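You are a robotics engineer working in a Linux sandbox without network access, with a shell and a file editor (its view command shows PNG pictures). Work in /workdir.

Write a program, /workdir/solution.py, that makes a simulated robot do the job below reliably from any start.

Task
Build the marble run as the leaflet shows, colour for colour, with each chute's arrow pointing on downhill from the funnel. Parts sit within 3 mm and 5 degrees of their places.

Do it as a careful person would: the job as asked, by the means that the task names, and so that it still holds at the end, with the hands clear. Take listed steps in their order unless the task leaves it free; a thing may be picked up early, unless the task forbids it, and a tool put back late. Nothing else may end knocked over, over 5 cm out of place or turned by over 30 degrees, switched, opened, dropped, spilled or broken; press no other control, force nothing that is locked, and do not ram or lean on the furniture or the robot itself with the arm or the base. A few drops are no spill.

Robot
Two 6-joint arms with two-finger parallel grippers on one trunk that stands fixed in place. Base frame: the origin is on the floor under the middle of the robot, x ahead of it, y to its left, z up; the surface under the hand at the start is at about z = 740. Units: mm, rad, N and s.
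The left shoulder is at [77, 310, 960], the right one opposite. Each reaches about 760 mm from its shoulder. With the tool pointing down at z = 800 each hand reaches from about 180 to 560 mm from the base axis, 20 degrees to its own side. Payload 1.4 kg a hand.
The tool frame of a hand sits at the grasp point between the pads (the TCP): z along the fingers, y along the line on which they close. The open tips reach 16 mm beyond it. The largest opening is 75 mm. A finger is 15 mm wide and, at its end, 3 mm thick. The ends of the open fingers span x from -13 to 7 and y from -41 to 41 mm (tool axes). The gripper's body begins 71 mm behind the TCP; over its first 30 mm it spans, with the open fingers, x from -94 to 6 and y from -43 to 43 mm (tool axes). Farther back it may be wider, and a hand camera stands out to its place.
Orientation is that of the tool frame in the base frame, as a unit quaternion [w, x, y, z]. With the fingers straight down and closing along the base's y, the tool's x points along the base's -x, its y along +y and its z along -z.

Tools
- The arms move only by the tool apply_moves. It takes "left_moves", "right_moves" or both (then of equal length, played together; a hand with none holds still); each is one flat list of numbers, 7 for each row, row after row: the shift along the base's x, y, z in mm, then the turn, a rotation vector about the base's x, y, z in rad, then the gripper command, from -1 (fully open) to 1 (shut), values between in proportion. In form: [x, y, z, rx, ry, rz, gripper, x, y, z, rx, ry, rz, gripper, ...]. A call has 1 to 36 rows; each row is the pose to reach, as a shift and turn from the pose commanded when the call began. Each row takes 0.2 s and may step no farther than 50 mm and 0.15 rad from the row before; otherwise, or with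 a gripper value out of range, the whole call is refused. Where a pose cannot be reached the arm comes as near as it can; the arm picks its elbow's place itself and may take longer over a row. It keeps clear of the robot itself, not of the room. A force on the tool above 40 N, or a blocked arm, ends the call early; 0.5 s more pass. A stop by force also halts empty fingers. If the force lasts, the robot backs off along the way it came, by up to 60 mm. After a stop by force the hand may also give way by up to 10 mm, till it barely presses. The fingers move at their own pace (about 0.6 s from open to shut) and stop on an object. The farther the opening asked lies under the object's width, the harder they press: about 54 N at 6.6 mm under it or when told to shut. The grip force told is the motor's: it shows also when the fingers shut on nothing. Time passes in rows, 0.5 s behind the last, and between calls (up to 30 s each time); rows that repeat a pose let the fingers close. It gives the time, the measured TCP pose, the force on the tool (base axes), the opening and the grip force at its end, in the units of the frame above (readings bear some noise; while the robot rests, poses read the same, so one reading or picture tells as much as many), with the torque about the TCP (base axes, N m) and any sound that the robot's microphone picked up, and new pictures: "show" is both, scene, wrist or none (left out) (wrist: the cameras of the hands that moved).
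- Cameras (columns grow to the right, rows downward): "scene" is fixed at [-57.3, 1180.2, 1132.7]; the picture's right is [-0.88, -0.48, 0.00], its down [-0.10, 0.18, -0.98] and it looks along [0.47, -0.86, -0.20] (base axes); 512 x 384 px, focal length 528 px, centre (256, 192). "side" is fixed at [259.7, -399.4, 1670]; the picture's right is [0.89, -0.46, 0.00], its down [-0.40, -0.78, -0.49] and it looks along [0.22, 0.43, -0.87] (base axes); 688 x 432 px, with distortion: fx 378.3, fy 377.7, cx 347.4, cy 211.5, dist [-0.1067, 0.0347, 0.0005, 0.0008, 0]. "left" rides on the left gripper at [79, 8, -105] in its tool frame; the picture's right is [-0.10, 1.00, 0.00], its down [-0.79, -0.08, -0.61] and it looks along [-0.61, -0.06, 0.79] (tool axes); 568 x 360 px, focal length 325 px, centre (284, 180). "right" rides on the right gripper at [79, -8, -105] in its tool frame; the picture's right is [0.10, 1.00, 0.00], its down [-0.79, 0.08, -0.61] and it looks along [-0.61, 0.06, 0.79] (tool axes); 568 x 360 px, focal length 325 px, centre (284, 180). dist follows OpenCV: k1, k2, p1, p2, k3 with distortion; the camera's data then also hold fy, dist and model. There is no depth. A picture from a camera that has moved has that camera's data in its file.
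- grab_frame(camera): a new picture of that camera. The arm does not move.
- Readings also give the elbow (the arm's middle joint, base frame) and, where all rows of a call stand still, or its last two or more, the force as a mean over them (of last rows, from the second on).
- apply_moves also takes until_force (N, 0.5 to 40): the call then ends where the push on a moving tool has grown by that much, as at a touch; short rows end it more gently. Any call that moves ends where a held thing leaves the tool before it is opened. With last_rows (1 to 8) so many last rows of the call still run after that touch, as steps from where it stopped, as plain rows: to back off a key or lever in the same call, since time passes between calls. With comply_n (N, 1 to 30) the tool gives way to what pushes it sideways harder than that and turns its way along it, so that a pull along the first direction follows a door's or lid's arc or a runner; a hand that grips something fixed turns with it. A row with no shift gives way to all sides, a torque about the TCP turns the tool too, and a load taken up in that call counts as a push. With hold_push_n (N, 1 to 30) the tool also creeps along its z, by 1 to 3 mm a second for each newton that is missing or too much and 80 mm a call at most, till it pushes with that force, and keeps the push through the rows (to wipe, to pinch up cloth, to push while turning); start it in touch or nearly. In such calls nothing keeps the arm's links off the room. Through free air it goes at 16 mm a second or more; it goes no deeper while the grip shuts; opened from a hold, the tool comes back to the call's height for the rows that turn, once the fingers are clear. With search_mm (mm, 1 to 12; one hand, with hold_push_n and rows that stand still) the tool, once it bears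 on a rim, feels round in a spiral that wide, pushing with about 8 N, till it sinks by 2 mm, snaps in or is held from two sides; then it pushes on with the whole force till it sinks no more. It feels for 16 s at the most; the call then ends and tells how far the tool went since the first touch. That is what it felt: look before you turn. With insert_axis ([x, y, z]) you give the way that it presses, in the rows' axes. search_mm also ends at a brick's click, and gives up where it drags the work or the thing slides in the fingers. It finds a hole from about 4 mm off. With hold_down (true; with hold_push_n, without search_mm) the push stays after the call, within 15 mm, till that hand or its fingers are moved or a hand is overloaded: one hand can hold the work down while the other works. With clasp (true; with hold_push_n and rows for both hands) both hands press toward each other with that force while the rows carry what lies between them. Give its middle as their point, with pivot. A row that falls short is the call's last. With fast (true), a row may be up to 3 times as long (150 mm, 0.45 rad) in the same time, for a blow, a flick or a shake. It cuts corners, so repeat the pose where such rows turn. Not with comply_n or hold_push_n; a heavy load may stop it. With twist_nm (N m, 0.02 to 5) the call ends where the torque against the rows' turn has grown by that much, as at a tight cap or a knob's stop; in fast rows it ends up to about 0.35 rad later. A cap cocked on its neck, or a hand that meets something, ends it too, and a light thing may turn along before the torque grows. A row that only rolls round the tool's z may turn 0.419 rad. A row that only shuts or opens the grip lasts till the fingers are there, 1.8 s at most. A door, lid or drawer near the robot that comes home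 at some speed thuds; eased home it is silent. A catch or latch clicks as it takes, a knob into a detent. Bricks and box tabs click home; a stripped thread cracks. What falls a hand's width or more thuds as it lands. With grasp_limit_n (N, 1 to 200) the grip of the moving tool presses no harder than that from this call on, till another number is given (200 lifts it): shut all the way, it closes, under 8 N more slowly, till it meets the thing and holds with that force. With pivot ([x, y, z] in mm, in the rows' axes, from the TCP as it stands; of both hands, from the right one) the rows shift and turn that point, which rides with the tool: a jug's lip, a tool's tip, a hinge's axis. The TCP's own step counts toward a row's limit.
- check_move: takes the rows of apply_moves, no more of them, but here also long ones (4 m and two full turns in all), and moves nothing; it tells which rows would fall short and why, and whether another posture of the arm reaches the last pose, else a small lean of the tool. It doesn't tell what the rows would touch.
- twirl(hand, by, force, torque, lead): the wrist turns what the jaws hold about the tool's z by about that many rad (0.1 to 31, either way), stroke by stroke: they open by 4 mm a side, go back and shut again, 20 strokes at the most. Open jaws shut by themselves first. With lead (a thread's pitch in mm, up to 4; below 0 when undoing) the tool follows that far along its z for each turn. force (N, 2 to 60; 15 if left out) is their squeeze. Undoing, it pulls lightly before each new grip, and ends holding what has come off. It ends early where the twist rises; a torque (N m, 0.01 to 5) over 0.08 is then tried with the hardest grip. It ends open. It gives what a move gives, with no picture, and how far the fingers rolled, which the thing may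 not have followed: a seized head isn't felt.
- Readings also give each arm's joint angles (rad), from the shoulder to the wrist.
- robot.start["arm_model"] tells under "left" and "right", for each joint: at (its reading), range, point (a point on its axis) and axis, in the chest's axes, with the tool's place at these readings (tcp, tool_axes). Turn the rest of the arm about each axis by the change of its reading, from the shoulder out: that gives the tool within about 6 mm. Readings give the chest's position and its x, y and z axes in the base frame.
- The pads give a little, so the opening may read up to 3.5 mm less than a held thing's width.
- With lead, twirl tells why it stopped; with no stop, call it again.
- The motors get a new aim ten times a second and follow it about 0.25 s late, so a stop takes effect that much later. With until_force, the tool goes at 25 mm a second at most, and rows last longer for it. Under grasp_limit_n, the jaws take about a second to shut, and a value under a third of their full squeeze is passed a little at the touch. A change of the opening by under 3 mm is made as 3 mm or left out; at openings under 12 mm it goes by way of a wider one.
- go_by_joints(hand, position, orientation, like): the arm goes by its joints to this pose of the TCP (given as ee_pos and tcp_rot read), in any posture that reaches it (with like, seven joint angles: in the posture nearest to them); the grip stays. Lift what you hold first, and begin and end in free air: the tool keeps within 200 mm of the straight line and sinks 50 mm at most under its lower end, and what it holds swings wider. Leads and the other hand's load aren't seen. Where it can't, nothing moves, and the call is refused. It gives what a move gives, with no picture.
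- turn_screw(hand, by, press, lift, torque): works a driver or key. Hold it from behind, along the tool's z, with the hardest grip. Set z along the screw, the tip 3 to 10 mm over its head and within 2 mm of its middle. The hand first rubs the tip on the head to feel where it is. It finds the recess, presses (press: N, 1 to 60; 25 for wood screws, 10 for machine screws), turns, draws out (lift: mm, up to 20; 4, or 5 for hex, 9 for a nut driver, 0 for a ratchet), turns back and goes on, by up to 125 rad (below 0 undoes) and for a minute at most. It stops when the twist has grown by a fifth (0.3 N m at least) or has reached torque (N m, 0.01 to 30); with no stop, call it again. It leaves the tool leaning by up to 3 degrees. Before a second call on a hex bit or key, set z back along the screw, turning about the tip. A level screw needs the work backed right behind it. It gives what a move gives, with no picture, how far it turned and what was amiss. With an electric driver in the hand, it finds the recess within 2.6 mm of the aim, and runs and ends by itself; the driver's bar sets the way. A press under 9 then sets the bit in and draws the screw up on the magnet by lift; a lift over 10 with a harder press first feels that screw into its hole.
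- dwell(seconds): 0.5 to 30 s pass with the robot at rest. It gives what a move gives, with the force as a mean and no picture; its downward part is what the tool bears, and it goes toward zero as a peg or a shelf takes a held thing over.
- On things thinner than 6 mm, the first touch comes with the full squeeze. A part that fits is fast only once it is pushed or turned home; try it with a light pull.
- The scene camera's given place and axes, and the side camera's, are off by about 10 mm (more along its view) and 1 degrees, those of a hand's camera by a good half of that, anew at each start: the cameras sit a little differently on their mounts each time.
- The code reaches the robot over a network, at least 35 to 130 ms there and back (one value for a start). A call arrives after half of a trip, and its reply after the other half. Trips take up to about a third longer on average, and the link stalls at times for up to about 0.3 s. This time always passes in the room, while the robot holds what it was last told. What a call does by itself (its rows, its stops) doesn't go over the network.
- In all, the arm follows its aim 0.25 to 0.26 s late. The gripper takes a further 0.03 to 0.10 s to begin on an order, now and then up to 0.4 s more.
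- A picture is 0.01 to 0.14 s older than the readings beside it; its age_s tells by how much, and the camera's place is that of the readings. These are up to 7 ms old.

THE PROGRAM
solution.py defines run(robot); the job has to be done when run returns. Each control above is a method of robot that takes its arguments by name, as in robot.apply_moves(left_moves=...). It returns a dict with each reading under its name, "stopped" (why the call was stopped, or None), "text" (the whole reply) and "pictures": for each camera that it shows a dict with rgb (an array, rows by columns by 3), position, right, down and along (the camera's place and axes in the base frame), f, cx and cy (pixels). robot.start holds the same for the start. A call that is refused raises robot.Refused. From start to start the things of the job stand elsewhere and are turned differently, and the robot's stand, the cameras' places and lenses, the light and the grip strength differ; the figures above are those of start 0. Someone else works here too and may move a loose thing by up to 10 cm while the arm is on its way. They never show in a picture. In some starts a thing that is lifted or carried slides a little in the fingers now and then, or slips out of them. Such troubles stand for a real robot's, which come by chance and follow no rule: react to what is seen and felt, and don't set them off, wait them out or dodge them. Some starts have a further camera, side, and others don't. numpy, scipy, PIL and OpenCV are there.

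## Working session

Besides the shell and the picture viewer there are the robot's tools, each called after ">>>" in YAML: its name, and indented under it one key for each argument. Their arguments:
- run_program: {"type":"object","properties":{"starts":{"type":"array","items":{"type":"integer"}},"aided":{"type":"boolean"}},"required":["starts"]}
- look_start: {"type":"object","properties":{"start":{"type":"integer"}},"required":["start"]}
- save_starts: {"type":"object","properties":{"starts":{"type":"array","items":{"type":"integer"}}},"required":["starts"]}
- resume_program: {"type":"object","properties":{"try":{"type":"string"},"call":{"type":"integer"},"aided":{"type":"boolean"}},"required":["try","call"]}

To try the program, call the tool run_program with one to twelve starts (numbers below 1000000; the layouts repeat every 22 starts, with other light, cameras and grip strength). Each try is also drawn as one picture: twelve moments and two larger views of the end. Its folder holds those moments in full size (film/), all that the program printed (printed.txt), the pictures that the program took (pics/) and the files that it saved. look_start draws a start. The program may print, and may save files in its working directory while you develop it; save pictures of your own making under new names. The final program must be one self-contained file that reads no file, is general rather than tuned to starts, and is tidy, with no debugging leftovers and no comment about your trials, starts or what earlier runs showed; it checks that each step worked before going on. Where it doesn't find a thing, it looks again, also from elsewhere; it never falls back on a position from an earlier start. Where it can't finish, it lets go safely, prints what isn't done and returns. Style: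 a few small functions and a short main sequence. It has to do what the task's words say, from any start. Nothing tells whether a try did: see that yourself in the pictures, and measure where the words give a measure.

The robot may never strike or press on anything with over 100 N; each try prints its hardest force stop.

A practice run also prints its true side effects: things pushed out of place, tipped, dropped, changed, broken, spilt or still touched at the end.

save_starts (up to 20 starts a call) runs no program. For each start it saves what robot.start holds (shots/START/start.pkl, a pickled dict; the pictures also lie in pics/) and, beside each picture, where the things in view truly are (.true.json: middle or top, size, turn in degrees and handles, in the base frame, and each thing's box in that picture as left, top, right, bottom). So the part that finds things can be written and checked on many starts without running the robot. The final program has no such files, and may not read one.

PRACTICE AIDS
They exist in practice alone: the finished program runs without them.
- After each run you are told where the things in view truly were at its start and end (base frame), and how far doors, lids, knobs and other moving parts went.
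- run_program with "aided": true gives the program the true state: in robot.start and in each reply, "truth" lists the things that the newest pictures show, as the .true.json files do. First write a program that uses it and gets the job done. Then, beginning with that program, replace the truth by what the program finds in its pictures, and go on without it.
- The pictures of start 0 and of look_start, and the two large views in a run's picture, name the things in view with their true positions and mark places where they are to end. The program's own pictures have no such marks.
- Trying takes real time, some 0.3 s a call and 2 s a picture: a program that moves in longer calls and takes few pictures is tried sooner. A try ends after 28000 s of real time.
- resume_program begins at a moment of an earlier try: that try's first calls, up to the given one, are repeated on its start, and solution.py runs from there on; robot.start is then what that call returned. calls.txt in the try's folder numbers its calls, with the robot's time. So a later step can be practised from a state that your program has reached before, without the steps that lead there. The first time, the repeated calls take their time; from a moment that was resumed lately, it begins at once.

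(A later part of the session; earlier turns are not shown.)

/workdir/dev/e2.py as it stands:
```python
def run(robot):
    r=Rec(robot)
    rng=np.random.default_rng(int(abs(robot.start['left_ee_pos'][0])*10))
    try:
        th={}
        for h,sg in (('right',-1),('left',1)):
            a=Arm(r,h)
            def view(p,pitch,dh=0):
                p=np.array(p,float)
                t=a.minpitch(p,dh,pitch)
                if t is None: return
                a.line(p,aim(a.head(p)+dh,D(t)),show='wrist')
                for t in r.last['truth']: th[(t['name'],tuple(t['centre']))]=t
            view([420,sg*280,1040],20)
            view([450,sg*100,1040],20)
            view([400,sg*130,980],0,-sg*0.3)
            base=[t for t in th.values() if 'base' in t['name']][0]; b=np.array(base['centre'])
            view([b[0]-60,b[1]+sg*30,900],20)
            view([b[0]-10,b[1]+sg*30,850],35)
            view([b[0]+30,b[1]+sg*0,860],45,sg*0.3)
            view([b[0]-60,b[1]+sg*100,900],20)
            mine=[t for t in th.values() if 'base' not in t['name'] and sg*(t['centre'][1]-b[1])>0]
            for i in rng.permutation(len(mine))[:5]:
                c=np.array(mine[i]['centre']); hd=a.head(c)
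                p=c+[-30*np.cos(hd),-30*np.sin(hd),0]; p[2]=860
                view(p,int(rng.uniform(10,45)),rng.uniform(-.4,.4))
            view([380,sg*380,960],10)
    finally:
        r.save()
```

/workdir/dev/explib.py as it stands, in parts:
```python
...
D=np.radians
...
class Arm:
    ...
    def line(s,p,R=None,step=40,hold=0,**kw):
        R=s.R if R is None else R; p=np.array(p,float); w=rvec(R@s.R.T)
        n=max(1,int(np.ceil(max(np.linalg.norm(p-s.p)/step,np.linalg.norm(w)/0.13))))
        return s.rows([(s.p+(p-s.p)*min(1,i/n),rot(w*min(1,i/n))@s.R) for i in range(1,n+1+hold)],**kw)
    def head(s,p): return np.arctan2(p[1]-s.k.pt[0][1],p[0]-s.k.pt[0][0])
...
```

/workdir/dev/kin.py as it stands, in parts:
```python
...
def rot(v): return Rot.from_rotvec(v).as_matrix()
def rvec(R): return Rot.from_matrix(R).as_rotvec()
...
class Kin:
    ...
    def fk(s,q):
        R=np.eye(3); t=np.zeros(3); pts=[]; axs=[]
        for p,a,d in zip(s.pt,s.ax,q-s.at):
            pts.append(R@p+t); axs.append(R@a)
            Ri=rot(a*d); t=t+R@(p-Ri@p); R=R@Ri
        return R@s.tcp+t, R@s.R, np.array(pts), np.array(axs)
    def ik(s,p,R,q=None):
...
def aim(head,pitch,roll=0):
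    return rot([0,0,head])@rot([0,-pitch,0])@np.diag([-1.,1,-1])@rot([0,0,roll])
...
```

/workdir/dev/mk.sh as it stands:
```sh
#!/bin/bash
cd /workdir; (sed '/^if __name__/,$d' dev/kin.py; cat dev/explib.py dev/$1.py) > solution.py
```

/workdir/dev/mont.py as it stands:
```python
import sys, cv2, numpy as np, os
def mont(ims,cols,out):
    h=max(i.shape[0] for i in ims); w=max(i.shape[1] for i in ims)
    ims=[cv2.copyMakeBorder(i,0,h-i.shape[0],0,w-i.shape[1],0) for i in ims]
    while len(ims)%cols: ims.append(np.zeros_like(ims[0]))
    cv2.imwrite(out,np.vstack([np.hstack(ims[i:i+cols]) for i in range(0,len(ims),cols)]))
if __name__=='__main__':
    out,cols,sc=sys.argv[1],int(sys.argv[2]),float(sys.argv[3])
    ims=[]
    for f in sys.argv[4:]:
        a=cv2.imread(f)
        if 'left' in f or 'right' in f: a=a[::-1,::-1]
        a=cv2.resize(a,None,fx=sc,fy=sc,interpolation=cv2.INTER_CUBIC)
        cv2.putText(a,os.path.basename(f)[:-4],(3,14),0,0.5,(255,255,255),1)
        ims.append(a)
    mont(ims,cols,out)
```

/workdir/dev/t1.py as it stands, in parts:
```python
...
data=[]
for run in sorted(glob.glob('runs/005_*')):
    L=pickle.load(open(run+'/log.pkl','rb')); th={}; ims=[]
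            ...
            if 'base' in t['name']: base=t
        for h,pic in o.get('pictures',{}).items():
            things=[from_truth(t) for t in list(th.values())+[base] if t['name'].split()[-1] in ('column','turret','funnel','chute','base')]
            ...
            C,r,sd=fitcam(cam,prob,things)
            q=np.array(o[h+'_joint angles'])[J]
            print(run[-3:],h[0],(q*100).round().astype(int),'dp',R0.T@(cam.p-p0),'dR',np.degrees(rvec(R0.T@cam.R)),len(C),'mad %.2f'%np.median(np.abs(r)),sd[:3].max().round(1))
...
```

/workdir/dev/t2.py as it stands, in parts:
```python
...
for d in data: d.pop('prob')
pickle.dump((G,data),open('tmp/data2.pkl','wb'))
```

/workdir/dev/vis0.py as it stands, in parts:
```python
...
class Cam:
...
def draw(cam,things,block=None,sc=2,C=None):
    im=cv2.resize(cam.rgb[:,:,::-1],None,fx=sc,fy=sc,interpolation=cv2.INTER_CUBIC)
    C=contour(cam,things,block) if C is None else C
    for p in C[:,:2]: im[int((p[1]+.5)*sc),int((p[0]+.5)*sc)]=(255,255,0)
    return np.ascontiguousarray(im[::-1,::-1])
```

View /workdir/tmp/a.png

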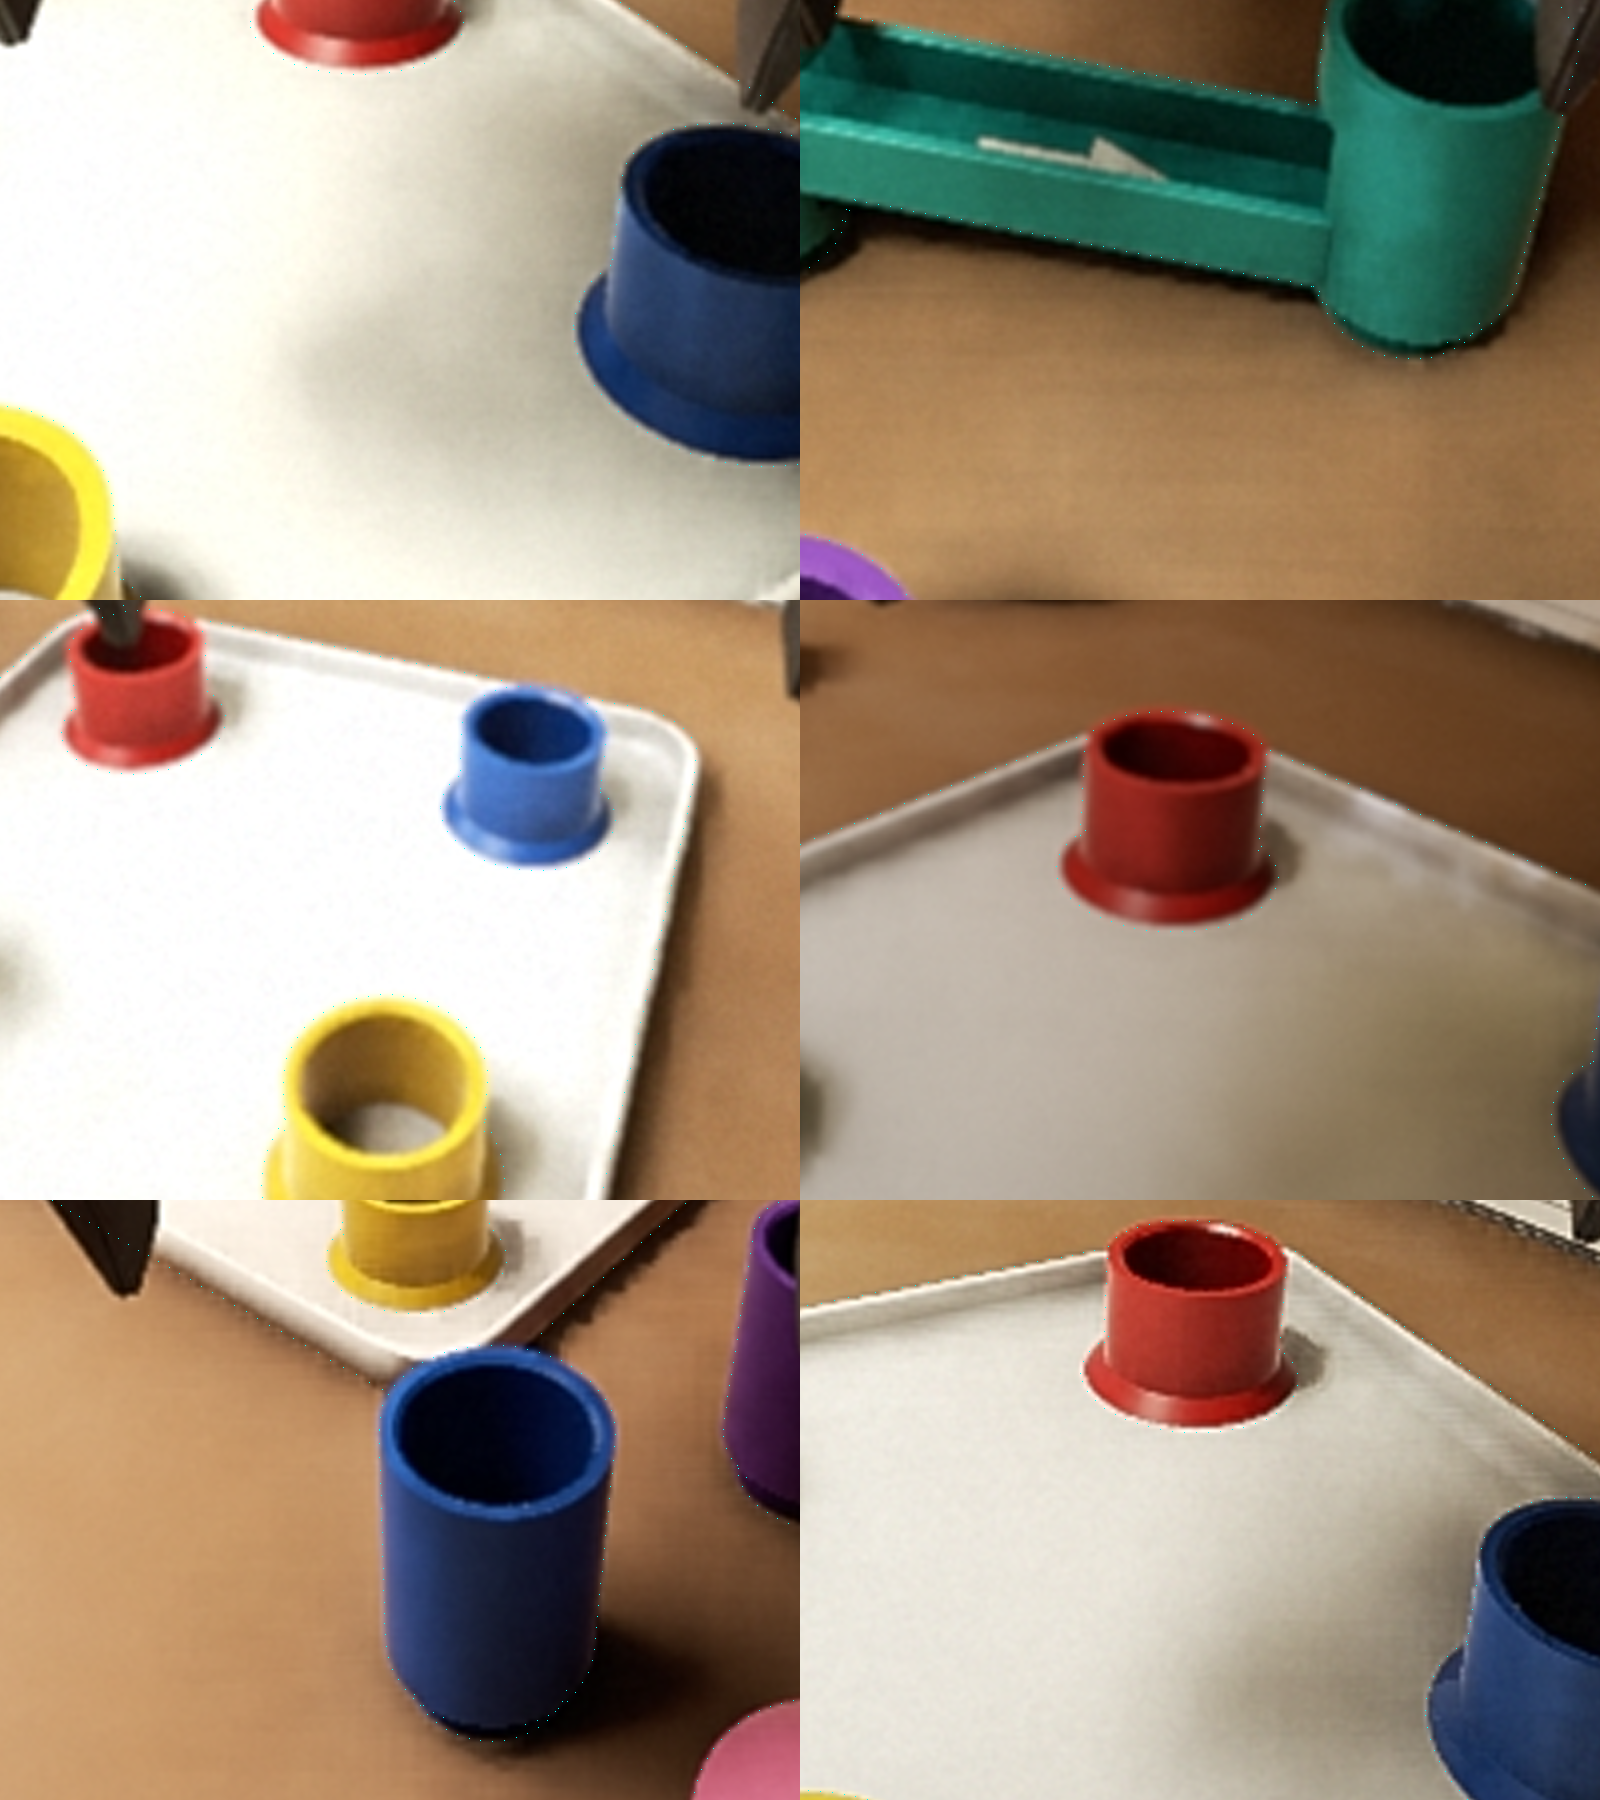

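```bash
cd /workdir; export OPENBLAS_NUM_THREADS=1; cat > dev/t3.py <<'E'
import sys; sys.path.insert(0,'dev')
from vis0 import *
from scipy.optimize import least_squares
np.set_printoptions(precision=1,suppress=True,linewidth=220)
G,data=pickle.load(open('tmp/data2.pkl','rb'))
def torque(k,q):
    p,R,pts,axs=k.fk(q)
    # rough masses
    com=[(pts[1]+pts[2])/2,(pts[2]+pts[3])/2,pts[4],pts[5]+R[:,2]*20]; m=[1.47,.98,.85,1.0]; frm=[1,2,3,5]
    t=np.zeros(6)
    for c,mm,f in zip(com,m,frm):
        for j in range(f+1): t[j]+=axs[j]@np.cross((c-pts[j])/1000,[0,0,-9.81*mm])
    return t
for run in sorted({d['run'] for d in data}):
  if run.split('start')[1] not in sys.argv[1:]: continue
  for h in ('right','left'):
    ds=[d for d in data if d['run']==run and d['h']==h and d['n']>300]
    k=Kin(ds[0]['start'],h)
    for d in ds:
        d['q']=np.array(d['o'][h+'_joint angles'])[J]; d['tau']=torque(k,d['q'])
        d['qc']=k.ik(*d['cmd'],d['q'])[0]
    c=Cam(ds[0]['o']['pictures'][h]); p,R,_,_=k.fk(ds[0]['q']); mp,mR=R.T@(c.p-p),R.T@c.R
    def res(x):
        out=[]
        for d in ds:
            p,R,_,_=k.fk(d['q']+x[6:12]+x[12:].reshape(-1,6)[[id(e) for e in ds].index(id(d))])
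            out+=[(p+R@(mp+x[:3])-d['cam'].p)/.7,rvec(R@mR@rot(x[3:6])@d['cam'].R.T)/.003]
        return np.concatenate(out+[x[:3]/6,x[3:6]/.01,x[6:12]/.05,x[12:]/.015])
    s=least_squares(res,np.zeros(12+6*len(ds)))
    x=s.x
    print(run[-2:],h,'mount',x[:3],np.degrees(x[3:6]),'off',x[6:12]*1000)
    for d,e in zip(ds,x[12:].reshape(-1,6)):
        print('  q',(d['q']*100).round().astype(int),'err',((e+x[6:12])*1000).round().astype(int),'cmd-q',((d['qc']-d['q'])*1000).round().astype(int),'tau',d['tau'][1:5])
E
python3 dev/t3.py 1 26 0
```

```text
t0 right mount [ 1.5  2.7 -2.8] [ 0.  -0.1 -0. ] off [-1.7 -4.4  9.5  2.3  5.6 47.3]
  q [  6  22 137 123 158   0] err [  3 -11  15   1  10  52] cmd-q [  0 -10 -19   4  -7  -2] tau [ 8.6  6.6  0.9 -0. ]
  q [ 47  57  83 138 157   0] err [ -3 -11  16   1   9  49] cmd-q [  8  18 -23  15   2   0] tau [11.3  6.3  1.   0. ]
  q [ 48  55 113 140 156 -27] err [-3  0  5  8 14 52] cmd-q [ 4 -4 -7  8 -5 -5] tau [11.   6.2  0.5  0. ]
  q [ 60  99  68 105 156  -1] err [-3 -1  6 13  6 44] cmd-q [  7  26 -34  12   7  12] tau [14.5  6.8  1.1  0. ]
  q [ 56  99  95  59 157   0] err [  0 -10  22  -7   5  44] cmd-q [-4  4  2  0  4  5] tau [14.8  7.1  1.4  0. ]
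  q [ 49  88  91 101 158   0] err [ 3 -2  7  1 13 52] cmd-q [ -4 -10  -9  12  -5  -5] tau [13.8  6.7  0.9 -0. ]
  q [  4  33 195  48 169  30] err [-2  3 -5  7 -5 42] cmd-q [  2 -18  12   4  10  13] tau [ 9.2  6.2  1.  -0.1]
  q [ 21  48 178  30 168  17] err [-4 -6  8  4  3 52] cmd-q [ 10  12 -11  -6  -5  -4] tau [10.8  6.5  1.3 -0.1]
  q [-25  24 162 110 156  -2] err [-7 -3 13 -6 -5 43] cmd-q [  2 -17  14   5  12  16] tau [8.7 6.4 0.7 0. ]
t0 left mount [ 3.9  2.  -3.3] [-0.1 -0.  -0. ] off [ 14.1 -30.7  46.2 -23.3  17.4 -24.8]
  q [  6  20 137 124 156   0] err [ 12 -37  35  -8  14 -24] cmd-q [ -3  12 -20  -8   9  -2] tau [8.4 6.5 0.9 0. ]
  q [ 47  59  79 140 157   1] err [ 11 -24  41 -20  18 -25] cmd-q [ 0 -1 20 -7  2 -7] tau [11.4  6.2  1.   0. ]
  q [ 48  56 112 141 156 -26] err [ 15 -35  54 -27  24 -18] cmd-q [  4 -14   4   2  -8 -11] tau [11.1  6.2  0.4  0. ]
  q [ 47  81  98 100 156  -1] err [ 19 -28  50 -20  23 -27] cmd-q [ -1  20 -14 -12   9   9] tau [13.4  6.7  0.9  0. ]
  q [ 43  81 130  43 157   0] err [ 16 -24  49 -29  23 -27] cmd-q [ -4 -12  -1   0   4   3] tau [13.6  6.9  1.3  0. ]
  q [ 34  71 123  88 158   1] err [ 17 -29  47 -21  24 -22] cmd-q [ -6 -15 -25  17  -7  -9] tau [12.7  6.7  0.9 -0. ]
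  q [  3  36 194  39 150 -15] err [ 15 -30  39 -19  19 -25] cmd-q [ -5 -15  -1  11  -7  -8] tau [9.5 6.3 1.1 0. ]
  q [ 19  54 166  43 169  22] err [ 13 -31  46 -24  16 -26] cmd-q [  5  12 -10  13  10   9] tau [11.3  6.6  1.2 -0.1]
  q [-23  42 180  59 168  28] err [ 13 -29  42 -23   7 -24] cmd-q [ -3 -12   1  13  -8   7] tau [10.   6.2  0.9 -0.1]
  q [ 11  74 133  55 172  27] err [ 13 -30  56 -32  14 -27] cmd-q [  3  16 -12   3   3 -10] tau [13.   6.8  1.2 -0.1]
  q [-24  24 163 110 158   1] err [ 12 -44  54 -35  10 -28] cmd-q [-7 -8  2  9 -9 -7] tau [ 8.6  6.4  0.7 -0. ]
t1 right mount [-9.1  3.3 -5.2] [ 0.4 -0.1 -0.1] off [-29.8  76.5 -64.1  84.9   3.2  12.2]
  q [  6  22 136 125 157   0] err [-18  61 -32  61  13  24] cmd-q [ -4 -14  -9 -15  -2  -5] tau [ 8.6  6.5  0.9 -0. ]
  q [ 48  58  81 139 157   1] err [-39  76 -73  93   3   5] cmd-q [ -1   9  -1   5  -3 -14] tau [11.3  6.3  1.  -0. ]
  q [ 48  57 109 142 155 -27] err [-47  74 -72  94  15   1] cmd-q [  4 -29  28 -14  -1  -9] tau [11.2  6.2  0.4  0. ]
  q [ 58 102  63  94 156  -1] err [-48  95 -57 107 -13  -7] cmd-q [ 3  7 16  0  7  9] tau [14.9  7.   1.3  0. ]
  q [ 54 119  53  78 157   0] err [-31  90 -36 106  -2   8] cmd-q [-5 25 -7 13  2  2] tau [15.7  7.2  1.4  0. ]
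  q [ 48 101  61 110 158   1] err [-31  76 -51  95   8  10] cmd-q [-9  5 19 10 -9 -9] tau [14.6  6.8  1.1 -0. ]
  q [ 17  74 128  93 159  12] err [ -22   62 -130   84    8   19] cmd-q [ -8 -14   8 -14   6   7] tau [12.6  6.3  0.7 -0. ]
  q [ 13  17 223  17 146 -17] err [-32  96 -63  59  -5  13] cmd-q [-10 -16  12 -15 -17 -12] tau [7.7 6.1 1.3 0.1]
  q [ 21 102  77  94 166  24] err [-24  83 -44 105   5  18] cmd-q [  6  41 -56  54  13   8] tau [14.7  6.8  1.1 -0. ]
  q [-24  24 162 109 157   1] err [-10  58 -89  53   1  31] cmd-q [ -9 -17  10  18   2 -10] tau [8.7 6.5 0.7 0. ]
t1 left mount [ 6.4 -1.3  2.4] [0.1 0.  0. ] off [ -4.4   8.  -10.8  38.5   3.8  16.2]
  q [  5  22 137 124 156  -1] err [ -2  14 -18  43   2  19] cmd-q [  9  -5 -18  -3  11  12] tau [8.5 6.6 0.9 0. ]
  q [ 47  57  83 138 157   1] err [-18   8 -16  45   1   7] cmd-q [  1  16 -16  15   4 -12] tau [11.3  6.3  1.   0. ]
  q [ 48  56 112 140 156 -27] err [-14   5 -13  40   9  13] cmd-q [  7 -13  -1   5  -3  -5] tau [11.1  6.2  0.4  0. ]
  q [ 44  97  70 111 156  -1] err [-6  3 -4 36  5 10] cmd-q [ -4  19 -23  15   9  10] tau [14.3  6.7  1.   0. ]
  q [ 40  93 109  53 157   0] err [-5  9 -8 43 -1 11] cmd-q [ -6 -25   7  -7   2   3] tau [14.4  7.   1.3  0. ]
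  q [ 31  85  99  98 158   1] err [-4  9 -9 40  7 14] cmd-q [ -4 -25   0   2  -9  -9] tau [13.6  6.7  0.9 -0. ]
  q [ 50  53 164  82 155 -16] err [-16   5  -6  38   6  10] cmd-q [ 11 -13   2  -5  -8  -2] tau [10.7  6.   0.6  0. ]
  q [ -9  31 200  34 177  35] err [ 10  17 -19  44   3  28] cmd-q [ -6  -5   6 -15   5   9] tau [ 9.1  6.2  1.2 -0.1]
  q [  5  80 120  98 154 -22] err [ -2  12 -21  37   4  19] cmd-q [ -7 -25  15   0  -9  -9] tau [12.9  6.3  0.6  0. ]
  q [ -4  74 136  55 135 -37] err [ -4  13 -16  43   0  22] cmd-q [ -5 -20   9 -12 -10  -6] tau [12.9  6.7  1.2  0.1]
  q [-25  24 163 109 156  -1] err [12 -6  9 17  7 27] cmd-q [  1 -10   1  11  14  14] tau [8.6 6.4 0.7 0. ]
26 right mount [-3.6  0.3 -7.6] [0.  0.3 0.1] off [-14.   21.1 -27.2  50.3 -36.2 -24.3]
  q [  5  20 138 122 157  -1] err [  2   5 -19  50 -27  -6] cmd-q [  4  17 -30  11   5   7] tau [8.4 6.6 1.  0. ]
  q [ 47  56  84 137 157   0] err [-19  26 -39  57 -34 -26] cmd-q [  5  24 -29  24   2  -3] tau [11.2  6.3  1.   0. ]
  q [ 48  56 111 142 156 -27] err [-25  24 -39  61 -35 -31] cmd-q [  7 -14   4  -3  -3  -4] tau [11.1  6.2  0.4  0. ]
  q [ 61 104  56 114 156  -1] err [-21  32  -8  58 -34 -33] cmd-q [  4  37 -43  25   9  10] tau [14.7  6.7  1.   0. ]
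  q [ 56 100  96  59 157  -1] err [-20  18 -41  38 -40 -36] cmd-q [ -3 -26  17 -17   2   7] tau [14.8  7.   1.3  0. ]
  q [ 50  86  95  99 158   1] err [-15  23 -30  51 -30 -27] cmd-q [ -5 -11 -14  17  -5  -9] tau [13.7  6.7  0.9 -0. ]
  q [ 27  40 184  57 148 -27] err [-18  22 -25  49 -39 -28] cmd-q [ -5 -21  13 -14 -12 -12] tau [9.8 6.2 0.9 0. ]
  q [ 41  43 177  56 145 -32] err [-21  21 -23  51 -38 -32] cmd-q [ 3 17 -3  4 -6 -9] tau [10.2  6.4  1.   0.1]
  q [  8  64 157  24 133 -29] err [-13  23 -30  58 -40 -24] cmd-q [ -3  16  -9 -10 -11   6] tau [12.3  6.8  1.4  0.1]
  q [  7  38 187  53 154  -5] err [ -7  21 -27  49 -38 -17] cmd-q [ -5 -15   6   0   9   8] tau [9.7 6.2 1.  0. ]
  q [-25  24 166 109 156  -2] err [  2  19 -19  36 -48  -9] cmd-q [  1  -9 -22  15   7  17] tau [8.6 6.4 0.6 0. ]
26 left mount [ 5.5 -4.3 -7.4] [-0.4  0.2  0.3] off [  0.9 -23.1  30.1 -57.8   0.4  -7.8]
  q [  5  22 135 124 155  -1] err [ -8 -12  13 -45  -7 -13] cmd-q [  4 -11  -7 -10  18   9] tau [8.6 6.5 0.9 0. ]
  q [ 47  58  81 139 156   0] err [  2 -16  29 -61  -4  -9] cmd-q [ 4  8 -5  7  9  0] tau [11.3  6.3  1.   0. ]
  q [ 48  56 112 140 156 -27] err [ 12 -15  35 -67   6  10] cmd-q [  3 -15   4  10  -7  -9] tau [11.1  6.2  0.5  0. ]
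  q [ 47  78 105  97 156  -1] err [  8 -20  37 -66   2  -5] cmd-q [ -3  27 -30  -3   9   7] tau [13.2  6.7  0.9  0. ]
  q [ 43  76 133  42 157   0] err [  7 -17  24 -54   2  -5] cmd-q [-6 15  8 -9  2  0] tau [13.3  6.9  1.4  0. ]
  q [ 34  69 126  87 158   1] err [  2 -18  35 -65   3  -5] cmd-q [ -6 -20 -12   7 -14 -10] tau [12.5  6.7  0.9 -0. ]
  q [ 20  16 222  17 160   4] err [  3 -23  18 -47   2  -8] cmd-q [ -8 -14  12  -8   4   0] tau [ 7.7  6.2  1.3 -0. ]
  q [ 20  49 174  33 164  11] err [  2 -31  33 -55   3  -9] cmd-q [ 6 13 -4  2  9 14] tau [10.9  6.6  1.3 -0. ]
  q [ -5   8 227  30 161   6] err [ -8 -31  24 -49  -2 -15] cmd-q [  2 -16   9  18  -8  -2] tau [ 6.9  6.1  1.2 -0. ]
  q [ -8  74 129  64 139 -36] err [  1 -31  44 -68   3  -4] cmd-q [ -3  15 -10   6 -10  -8] tau [13.   6.8  1.1  0.1]
  q [ -8  41 191  21 142 -21] err [ -4 -25  27 -56  -3 -11] cmd-q [ -2 -17  15  -3  10   5] tau [10.1  6.4  1.3  0.1]
  q [-24  25 164 109 156   0] err [ -6 -40  45 -67   1 -20] cmd-q [ -4 -22  -6  11   9   5] tau [8.7 6.4 0.6 0. ]
```

```bash
cd /workdir; python3 - <<'E'
import re
s=open('dev/e2.py').read()
s=s.replace("a.line(p,aim(a.head(p)+dh,D(t)),show='wrist')","a.line(p,aim(a.head(p)+dh,D(t)),hold=3,show='wrist')")
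s=s.replace("            view([420,sg*280,1040],20)\n","            view([420,sg*280,1040],20)\n            for g in (-0.5,0,0.5,1,-1):\n                a.g=g; a.line(a.p,hold=4,show='wrist')\n")
s=s.replace("rng.permutation(len(mine))[:5]","rng.permutation(len(mine))[:7]")
s=s.replace("if 'base' not in t['name'] and","if t['name'].split()[-1] in ('column','turret','funnel','chute') and")
open('dev/e2.py','w').write(s)
E
dev/mk.sh e2; python3 -c "
import pickle
for i in (0,1,3,14,17,26):
    o=pickle.load(open(f'shots/{i}/start.pkl','rb')); print(i,[(k,v['age_s']) for k,v in o['pictures'].items()])"
```

```text
0 [('scene', 0.102), ('right', 0.089), ('left', 0.095), ('side', 0.07)]
1 [('scene', 0.026), ('right', 0.032), ('left', 0.026), ('side', 0.029)]
3 [('scene', 0.099), ('right', 0.097), ('left', 0.109), ('side', 0.119)]
14 [('scene', 0.073), ('right', 0.03), ('left', 0.039), ('side', 0.085)]
17 [('scene', 0.079), ('right', 0.027), ('left', 0.046), ('side', 0.096)]
26 [('scene', 0.064), ('right', 0.045), ('left', 0.02), ('side', 0.071)]
```

>>> run_program:
  starts: [1,12,20]
  aided: true

```text
start 1: the program ran to its end; ended at 87 s after 42 calls; force stops 0; side effects: none; picture: runs/006_start1/film.png
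truly, at the start (base frame, mm): marble run base middle [603.0, 48.0, 755.0], turned -114.0 degrees; red column middle [425.0, 99.0, 769.0], turned -64.0 degrees; red column middle [737.0, -120.0, 769.0], turned -89.0 degrees; red column middle [486.0, 360.0, 769.0], turned -85.0 degrees; blue column middle [421.0, -101.0, 769.0], turned -92.0 degrees; blue column middle [465.0, 286.0, 769.0], turned -95.0 degrees; yellow column middle [489.0, -332.0, 769.0], turned -76.0 degrees; green column middle [521.0, 218.0, 769.0], turned -110.0 degrees; orange chute middle [609.0, 301.0, 769.0], turned -85.0 degrees; purple chute middle [533.0, -220.0, 769.0], turned 93.0 degrees; teal chute middle [628.0, -184.0, 769.0], turned -95.0 degrees; yellow funnel middle [730.0, 249.0, 768.0], turned -73.0 degrees; pink turret middle [456.0, -238.0, 768.0], turned -73.0 degrees; pink turret middle [541.0, 281.0, 768.0], turned -86.0 degrees; pink turret middle [733.0, -198.0, 768.0], turned -93.0 degrees
truly, at the end (base frame, mm): marble run base middle [603.0, 48.0, 755.0], turned -114.0 degrees; red column middle [425.0, 99.0, 769.0], turned -64.0 degrees; red column middle [737.0, -120.0, 769.0], turned -89.0 degrees; red column middle [486.0, 360.0, 769.0], turned -85.0 degrees; blue column middle [421.0, -101.0, 769.0], turned -92.0 degrees; blue column middle [465.0, 286.0, 769.0], turned -95.0 degrees; yellow column middle [489.0, -332.0, 769.0], turned -76.0 degrees; green column middle [521.0, 218.0, 769.0], turned -110.0 degrees; orange chute middle [609.0, 301.0, 769.0], turned -85.0 degrees; purple chute middle [533.0, -220.0, 769.0], turned 93.0 degrees; teal chute middle [628.0, -184.0, 769.0], turned -95.0 degrees; yellow funnel middle [730.0, 249.0, 768.0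], turned -73.0 degrees; pink turret middle [456.0, -238.0, 768.0], turned -73.0 degrees; pink turret middle [541.0, 281.0, 768.0], turned -86.0 degrees; pink turret middle [733.0, -198.0, 768.0], turned -93.0 degrees

start 12: the program ran to its end; ended at 92 s after 42 calls; force stops 0; side effects: none; picture: runs/006_start12/film.png
truly, at the start (base frame, mm): marble run base middle [560.0, 50.0, 755.0], turned -96.0 degrees; red column middle [411.0, 226.0, 769.0], turned -94.0 degrees; red column middle [703.0, -107.0, 769.0], turned -115.0 degrees; red column middle [525.0, 365.0, 769.0], turned -108.0 degrees; blue column middle [404.0, -5.0, 769.0], turned -94.0 degrees; blue column middle [462.0, 308.0, 769.0], turned -87.0 degrees; yellow column middle [426.0, -289.0, 769.0], turned -78.0 degrees; green column middle [507.0, 218.0, 769.0], turned -86.0 degrees; orange chute middle [623.0, 291.0, 769.0], turned -97.0 degrees; purple chute middle [536.0, -174.0, 769.0], turned 90.0 degrees; teal chute middle [625.0, -150.0, 769.0], turned -96.0 degrees; yellow funnel middle [731.0, 162.0, 768.0], turned -78.0 degrees; pink turret middle [447.0, -131.0, 768.0], turned -71.0 degrees; pink turret middle [547.0, 287.0, 768.0], turned -114.0 degrees; pink turret middle [724.0, -181.0, 768.0], turned -102.0 degrees
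truly, at the end (base frame, mm): marble run base middle [560.0, 50.0, 755.0], turned -96.0 degrees; red column middle [411.0, 226.0, 769.0], turned -94.0 degrees; red column middle [703.0, -107.0, 769.0], turned -115.0 degrees; red column middle [525.0, 365.0, 769.0], turned -108.0 degrees; blue column middle [404.0, -5.0, 769.0], turned -94.0 degrees; blue column middle [462.0, 308.0, 769.0], turned -87.0 degrees; yellow column middle [426.0, -289.0, 769.0], turned -78.0 degrees; green column middle [507.0, 218.0, 769.0], turned -86.0 degrees; orange chute middle [623.0, 291.0, 769.0], turned -97.0 degrees; purple chute middle [536.0, -174.0, 769.0], turned 90.0 degrees; teal chute middle [625.0, -150.0, 769.0], turned -96.0 degrees; yellow funnel middle [731.0, 162.0, 768.0], turned -78.0 degrees; pink turret middle [447.0, -131.0, 768.0], turned -71.0 degrees; pink turret middle [547.0, 287.0, 768.0], turned -114.0 degrees; pink turret middle [724.0, -181.0, 768.0], turned -102.0 degrees

start 20: the program ran to its end; ended at 85 s after 42 calls; force stops 0; side effects: none; picture: runs/006_start20/film.png
truly, at the start (base frame, mm): marble run base middle [541.0, 52.0, 755.0], turned -87.0 degrees; red column middle [435.0, 229.0, 769.0], turned -80.0 degrees; red column middle [706.0, -111.0, 769.0], turned -65.0 degrees; red column middle [504.0, 371.0, 769.0], turned -80.0 degrees; blue column middle [483.0, -94.0, 769.0], turned -88.0 degrees; blue column middle [488.0, 228.0, 769.0], turned -92.0 degrees; yellow column middle [469.0, -310.0, 769.0], turned -67.0 degrees; green column middle [551.0, 205.0, 769.0], turned -85.0 degrees; orange chute middle [616.0, 262.0, 769.0], turned -80.0 degrees; purple chute middle [555.0, -147.0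, 769.0], turned 87.0 degrees; teal chute middle [630.0, -151.0, 769.0], turned -87.0 degrees; yellow funnel middle [771.0, 240.0, 768.0], turned -67.0 degrees; pink turret middle [416.0, -153.0, 768.0], turned -91.0 degrees; pink turret middle [512.0, 306.0, 768.0], turned -81.0 degrees; pink turret middle [709.0, -235.0, 768.0], turned -80.0 degrees
truly, at the end (base frame, mm): marble run base middle [541.0, 52.0, 755.0], turned -87.0 degrees; red column middle [435.0, 229.0, 769.0], turned -80.0 degrees; red column middle [706.0, -111.0, 769.0], turned -65.0 degrees; red column middle [504.0, 371.0, 769.0], turned -80.0 degrees; blue column middle [483.0, -94.0, 769.0], turned -88.0 degrees; blue column middle [488.0, 228.0, 769.0], turned -92.0 degrees; yellow column middle [469.0, -310.0, 769.0], turned -67.0 degrees; green column middle [551.0, 205.0, 769.0], turned -85.0 degrees; orange chute middle [616.0, 262.0, 769.0], turned -80.0 degrees; purple chute middle [555.0, -147.0, 769.0], turned 87.0 degrees; teal chute middle [630.0, -151.0, 769.0], turned -87.0 degrees; yellow funnel middle [771.0, 240.0, 768.0], turned -67.0 degrees; pink turret middle [416.0, -153.0, 768.0], turned -91.0 degrees; pink turret middle [512.0, 306.0, 768.0], turned -81.0 degrees; pink turret middle [709.0, -235.0, 768.0], turned -80.0 degrees
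```

```bash
cd /workdir; export OPENBLAS_NUM_THREADS=1; python3 - <<'E'
s=open('dev/vis0.py').read()
import re
s=re.sub(r"G=dict\(.*?\)\n","G=dict(rs=14.3,hs=9.,r=17.8,h=58.,tn=22.,tb=30.3,tr=21.9,tt=2.1,th=55.8,fs=34.,fb=50.,fr=39.9,fh=58.2,tw=12.5,t0=24.7,t1=38.3,t2=13.7,t3=27.3,sf=22.3,sz=3.4,sz2=7.5,sh=29.8,ph=14.5,pr=18.,pw=94.3,sp=55.,cs=55.)\n",s,flags=re.S,count=1)
open('dev/vis0.py','w').write(s)
E
sed -i "s/runs\/005_\*/runs\/006_*/" dev/t1.py; python3 dev/t1.py > tmp/t1.txt; grep 'rt1 r' tmp/t1.txt; python3 -c "
import pickle,sys
sys.path.insert(0,'dev')
from vis0 import *
pickle.dump((G,pickle.load(open('tmp/data.pkl','rb'))),open('tmp/data2.pkl','wb'))"; python3 dev/t3.py 1 | cut -c1-100
```

```text
rt1 r [  6  22 136 124 158   1] dp [0.1 9.1 6.1] dR [ 5.8 -2.   1.4] 569 mad 0.50 0.7
rt1 r [  6  22 136 124 157   0] dp [0.6 9.  5.8] dR [ 5.7 -2.   1.3] 531 mad 0.49 0.7
rt1 r [  6  22 136 124 158   0] dp [0.5 9.1 5.6] dR [ 5.7 -2.   1.4] 534 mad 0.49 0.7
rt1 r [  6  22 136 124 158   0] dp [ 0.4 10.4  5.9] dR [ 5.9 -2.   1.5] 536 mad 0.57 0.7
rt1 r [  6  22 136 124 158   0] dp [0.8 9.3 5.5] dR [ 5.7 -2.   1.4] 555 mad 0.48 0.7
rt1 r [  6  22 135 124 158   0] dp [0.6 9.3 5.5] dR [ 5.7 -2.   1.4] 557 mad 0.50 0.7
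rt1 r [ 48  59  80 139 157   1] dp [-10.    8.1   5.5] dR [ 6.3 -2.2  1.6] 680 mad 0.64 0.8
rt1 r [ 48  56 112 141 156 -26] dp [-12.4   9.5  -0.1] dR [ 6.  -1.1  2.8] 520 mad 0.50 0.6
rt1 r [ 58 103  66  95 157   0] dp [-16.5  -4.1   0.7] dR [ 6.2 -1.5  1.8] 585 mad 0.45 0.3
rt1 r [ 55 119  56  78 157   0] dp [ -8.4 -14.3  -6.1] dR [ 7.  -1.7  1.5] 528 mad 0.60 0.2
rt1 r [ 60 119  63  44 183  22] dp [-16.7  -8.3   1.5] dR [ 5.7 -1.7 -0.7] 118 mad 0.45 1.0
rt1 r [ 48 102  67 108 158   1] dp [-9.2 -2.2  2. ] dR [ 5.8 -1.9  1.2] 587 mad 0.57 0.4
rt1 r [ 22 108  64 105 169  34] dp [-5.1  0.   2.7] dR [ 5.2 -2.7 -0.2] 345 mad 0.36 0.5
rt1 r [ 17  61 153  67 151 -17] dp [-10.   29.   14.1] dR [ 0.6 -2.2  1.3] 541 mad 0.39 0.3
rt1 r [ 18  17 224  15 165  11] dp [-5.6  1.1  5.7] dR [ 5.5 -2.1  0.9] 441 mad 0.39 0.4
rt1 r [ 15 112  68  52 156  -2] dp [ -6.   -6.2 -14.5] dR [9.1 0.8 1.1] 17 mad 0.58 6.9
rt1 r [ 31 122  57  51 187  26] dp [ -8.3  -2.4 -10. ] dR [ 5.3 -4.   0.6] 51 mad 0.35 6.3
rt1 r [ 50  22 213  24 160   4] dp [-16.9  42.1  34. ] dR [-2.7 -2.8  0.9] 625 mad 0.57 0.4
rt1 r [ -7  49 167  73 152 -21] dp [-2.8  9.6  5.4] dR [ 5.5 -0.8  2.9] 390 mad 0.49 0.4
rt1 r [-23  25 165 109 156  -1] dp [ 1.1 12.3  4. ] dR [ 5.7 -1.2  1.9] 296 mad 0.37 1.2
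t1 right mount [-10.3  -2.7  -1.2] [0.4 0.2 0.3] off [-10.9  62.2 -73.   88.3  20.4  29.7]
  q [  6  22 136 124 158   1] err [  3  61 -50  82  25  41] cmd-q [ -6 -12  -7 -11  -9  -9] tau [ 8.
  q [  6  22 136 124 157   0] err [  4  59 -48  81  27  43] cmd-q [ -4 -12  -7 -11  -3  -3] tau [ 8.
  q [  6  22 136 124 158   0] err [  4  58 -49  81  26  43] cmd-q [ -4 -12  -7 -11  -5  -3] tau [ 8.
  q [  6  22 136 124 158   0] err [  1  64 -58  88  25  44] cmd-q [ -6 -12  -7 -11  -5  -3] tau [ 8.
  q [  6  22 136 124 158   0] err [  4  58 -50  82  26  44] cmd-q [ -4 -12  -7 -11  -5  -3] tau [ 8.
  q [  6  22 135 124 158   0] err [  4  58 -50  83  26  44] cmd-q [ -4 -12  -5 -11  -5  -3] tau [ 8.
  q [ 48  59  80 139 157   1] err [ -23   80 -101  116   22   23] cmd-q [ -1  -3   9   3  -3 -10] ta
  q [ 48  56 112 141 156 -26] err [-30  68 -84 107  26  16] cmd-q [  2 -19   3  -2  -3 -11] tau [11.
  q [ 58 103  66  95 157   0] err [-33  67 -75 105   4   9] cmd-q [  1   0 -10  -7   5   2] tau [14.
  q [ 55 119  56  78 157   0] err [-19  60 -39  95  16  21] cmd-q [ -7  20 -33  22   4   2] tau [15.
  q [ 48 102  67 108 158   1] err [-17  60 -63  95  21  20] cmd-q [ -9  -1 -42  33  -9 -10] tau [14.
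  q [ 22 108  64 105 169  34] err [ -4  60 -73 104  22  31] cmd-q [ -7  22 -27  22   7   2] tau [14.
  q [ 17  61 153  67 151 -17] err [  -9   59 -146   83   21   30] cmd-q [ -6 -28  16 -19  -9  -9] ta
  q [ 18  17 224  15 165  11] err [-16  68 -42  63  15  26] cmd-q [  2 -17   6 -10   5   6] tau [ 7.
  q [ 50  22 213  24 160   4] err [ -36   57 -174   57   14    9] cmd-q [  5 -10  13 -17  -5  -9] ta
  q [ -7  49 167  73 152 -21] err [ -7  63 -74  98  11  35] cmd-q [ -7  13 -13  14   3  -4] tau [10.
t1 left mount [ 4.  -1.8  0.6] [0.1 0.1 0.1] off [-6.5  8.5 -4.7 38.2  1.3 16.4]
  q [  5  22 136 124 156  -1] err [ -8  13 -14  44  -2  17] cmd-q [  5  -4 -16  -3  11   7] tau [8.5
  q [  5  22 136 124 156   0] err [ -6  11 -13  44  -1  16] cmd-q [  5  -4 -14  -3  11   5] tau [8.5
  q [  5  22 136 124 156   0] err [-8  9 -6 40 -2 15] cmd-q [  5  -4 -12  -3  11   5] tau [8.5 6.6 0
  q [  5  22 136 124 156   0] err [ -7  10 -10  43  -1  16] cmd-q [  5  -4 -12  -3  11   5] tau [8.5
  q [  5  22 136 124 156   0] err [-7  8 -4 38 -1 15] cmd-q [  5  -4 -12  -3  11   5] tau [8.5 6.6 0
  q [  5  21 136 124 156   0] err [-7 10 -7 41  0 16] cmd-q [  4  -2 -12  -3  11   5] tau [8.5 6.6 0
  q [ 48  56  84 137 157   1] err [-16   8  -6  45  -1   7] cmd-q [ -2  25 -32  22   5  -9] tau [11.
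  q [ 48  56 112 140 156 -27] err [-17   2  -1  37   8  10] cmd-q [  5 -20   2   5  -3  -7] tau [11.
  q [ 44  97  69 112 156  -1] err [-7  6  0 42  1 10] cmd-q [ -5  19 -16   5   9   9] tau [14.3  6.7
  q [ 40  94 108  54 157   0] err [-7 13 -5 43 -4 11] cmd-q [ -3 -26  19 -19   4   5] tau [14.4  7. 
  q [ 31  85  98  98 158   1] err [-4  6 -3 41  5 13] cmd-q [ -2 -29   3   8  -9  -7] tau [13.7  6.7
  q [ 18  74 130  93 154 -23] err [-11   8  -7  37   4  16] cmd-q [  8 -27  11  10  -6  -5] tau [12.
  q [ -2  22 213  29 134 -39] err [-6 13 -1 26 -1 18] cmd-q [ -2 -11   4  -8  -9  -3] tau [8.2 6.1 1
  q [ 52  23 210  27 165  14] err [-16   8   2  33  -1   9] cmd-q [ 1 10 -4  0  9  9] tau [ 8.4  6.3
  q [ -2  68 143  48 143 -24] err [ -4  15 -11  38   0  20] cmd-q [ -6  24 -22  20 -13  -9] tau [12.
  q [-14  49 171  66 159  10] err [ 9  9 -6 38  7 32] cmd-q [ -3 -13  -4  17  13  10] tau [10.5  6.2
  q [  2  42 192  18 153  -5] err [-7 15 -3 30  4 22] cmd-q [  8 -19  10 -14  -8  -8] tau [10.1  6.4
  q [-24  24 165 109 156  -1] err [14 -7  8 31  9 35] cmd-q [ -4 -14 -16  16  11  10] tau [8.6 6.4 0
```

```bash
cd /workdir; python3 -c "
import pickle, numpy as np
L=pickle.load(open('runs/006_start1/log.pkl','rb'))
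t=0
for e in L[1:22]:
    n,kw,o=e[:3]
    print(n,len(kw.get('right_moves',[]))//7,round(o['time']-t,2),o['right_joint angles'],o['right_wrist_force'],[(k,v['age_s']) for k,v in o.get('pictures',{}).items()]); t=o['time']
"
```

```text
go_by_joints: 0 0.8 [0.361, 0.353, 0.0, 1.504, 1.264, 1.559, 0.363] [-0.1, 0.1, -0.7] []
apply_moves: 7 2.1 [0.061, 0.223, 0.0, 1.356, 1.244, 1.58, 0.009] [1.9, 0.1, -1.6] [('right', 0.04)]
apply_moves: 5 1.8 [0.059, 0.223, 0.0, 1.356, 1.244, 1.574, 0.003] [0.5, -0.1, -2.2] [('right', 0.051)]
apply_moves: 5 1.8 [0.059, 0.223, 0.0, 1.356, 1.244, 1.576, 0.003] [0.9, 0.2, -1.9] [('right', 0.029)]
apply_moves: 5 1.9 [0.061, 0.223, 0.0, 1.356, 1.244, 1.576, 0.003] [0.5, -0.1, -2.9] [('right', 0.03)]
apply_moves: 5 1.8 [0.059, 0.223, 0.0, 1.356, 1.244, 1.576, 0.003] [0.5, 0.5, -1.9] [('right', 0.032)]
apply_moves: 5 2.1 [0.059, 0.223, 0.0, 1.354, 1.244, 1.576, 0.003] [-0.1, 0.9, -1.8] [('right', 0.042)]
apply_moves: 8 2.2 [0.475, 0.59, 0.0, 0.803, 1.391, 1.574, 0.01] [-9.2, -5.1, -7.0] [('right', 0.042)]
apply_moves: 7 2.1 [0.485, 0.562, 0.0, 1.119, 1.412, 1.555, -0.265] [5.4, 2.9, 2.3] [('right', 0.053)]
apply_moves: 9 2.5 [0.581, 1.028, 0.0, 0.658, 0.949, 1.566, -0.002] [-9.5, -6.2, -3.1] [('right', 0.025)]
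apply_moves: 5 1.6 [0.545, 1.192, 0.0, 0.555, 0.775, 1.567, -0.002] [-14.1, -8.5, -1.3] [('right', 0.037)]
apply_moves: 7 2.1 [0.595, 1.19, 0.0, 0.628, 0.442, 1.833, 0.223] [4.7, 2.8, 1.9] [('right', 0.034)]
apply_moves: 8 2.2 [0.483, 1.018, 0.0, 0.674, 1.075, 1.58, 0.01] [9.5, 6.0, 1.1] [('right', 0.044)]
apply_moves: 8 2.3 [0.22, 1.084, 0.0, 0.644, 1.052, 1.691, 0.337] [-17.3, -4.9, -2.2] [('right', 0.021)]
apply_moves: 7 2.0 [0.166, 0.614, 0.0, 1.531, 0.668, 1.513, -0.166] [12.2, 1.5, -0.8] [('right', 0.022)]
apply_moves: 7 2.1 [0.176, 0.166, 0.0, 2.239, 0.152, 1.649, 0.113] [5.1, -0.8, 0.1] [('right', 0.022)]
apply_moves: 10 2.7 [0.15, 1.124, 0.0, 0.675, 0.524, 1.557, -0.019] [-21.3, -2.1, -0.8] [('right', 0.027)]
apply_moves: 6 2.0 [0.314, 1.222, 0.0, 0.572, 0.506, 1.871, 0.265] [-12.8, -3.6, -2.0] [('right', 0.038)]
apply_moves: 11 2.8 [0.504, 0.225, 0.0, 2.128, 0.244, 1.595, 0.04] [5.4, 3.4, 0.4] [('right', 0.037)]
apply_moves: 9 2.5 [-0.066, 0.494, 0.0, 1.669, 0.726, 1.515, -0.211] [-5.0, -0.3, -2.1] [('right', 0.036)]
apply_moves: 7 2.0 [-0.234, 0.246, 0.0, 1.648, 1.094, 1.562, -0.009] [0.9, 0.7, -3.5] [('right', 0.047)]
```

```bash
cd /workdir; python3 -c "
import pickle, cv2, numpy as np, sys
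sys.path.insert(0,'dev')
from vis0 import *
from mont import mont
data=pickle.load(open('tmp/data.pkl','rb'))
ds=[d for d in data if d['run'].endswith('start1')]
mont([draw(ds[i]['cam'],ds[i]['things'],sc=1) for i in (0,2,3,4,13,17,20,22,24)],3,'tmp/a.png')
"
```

```text
(no output)
```

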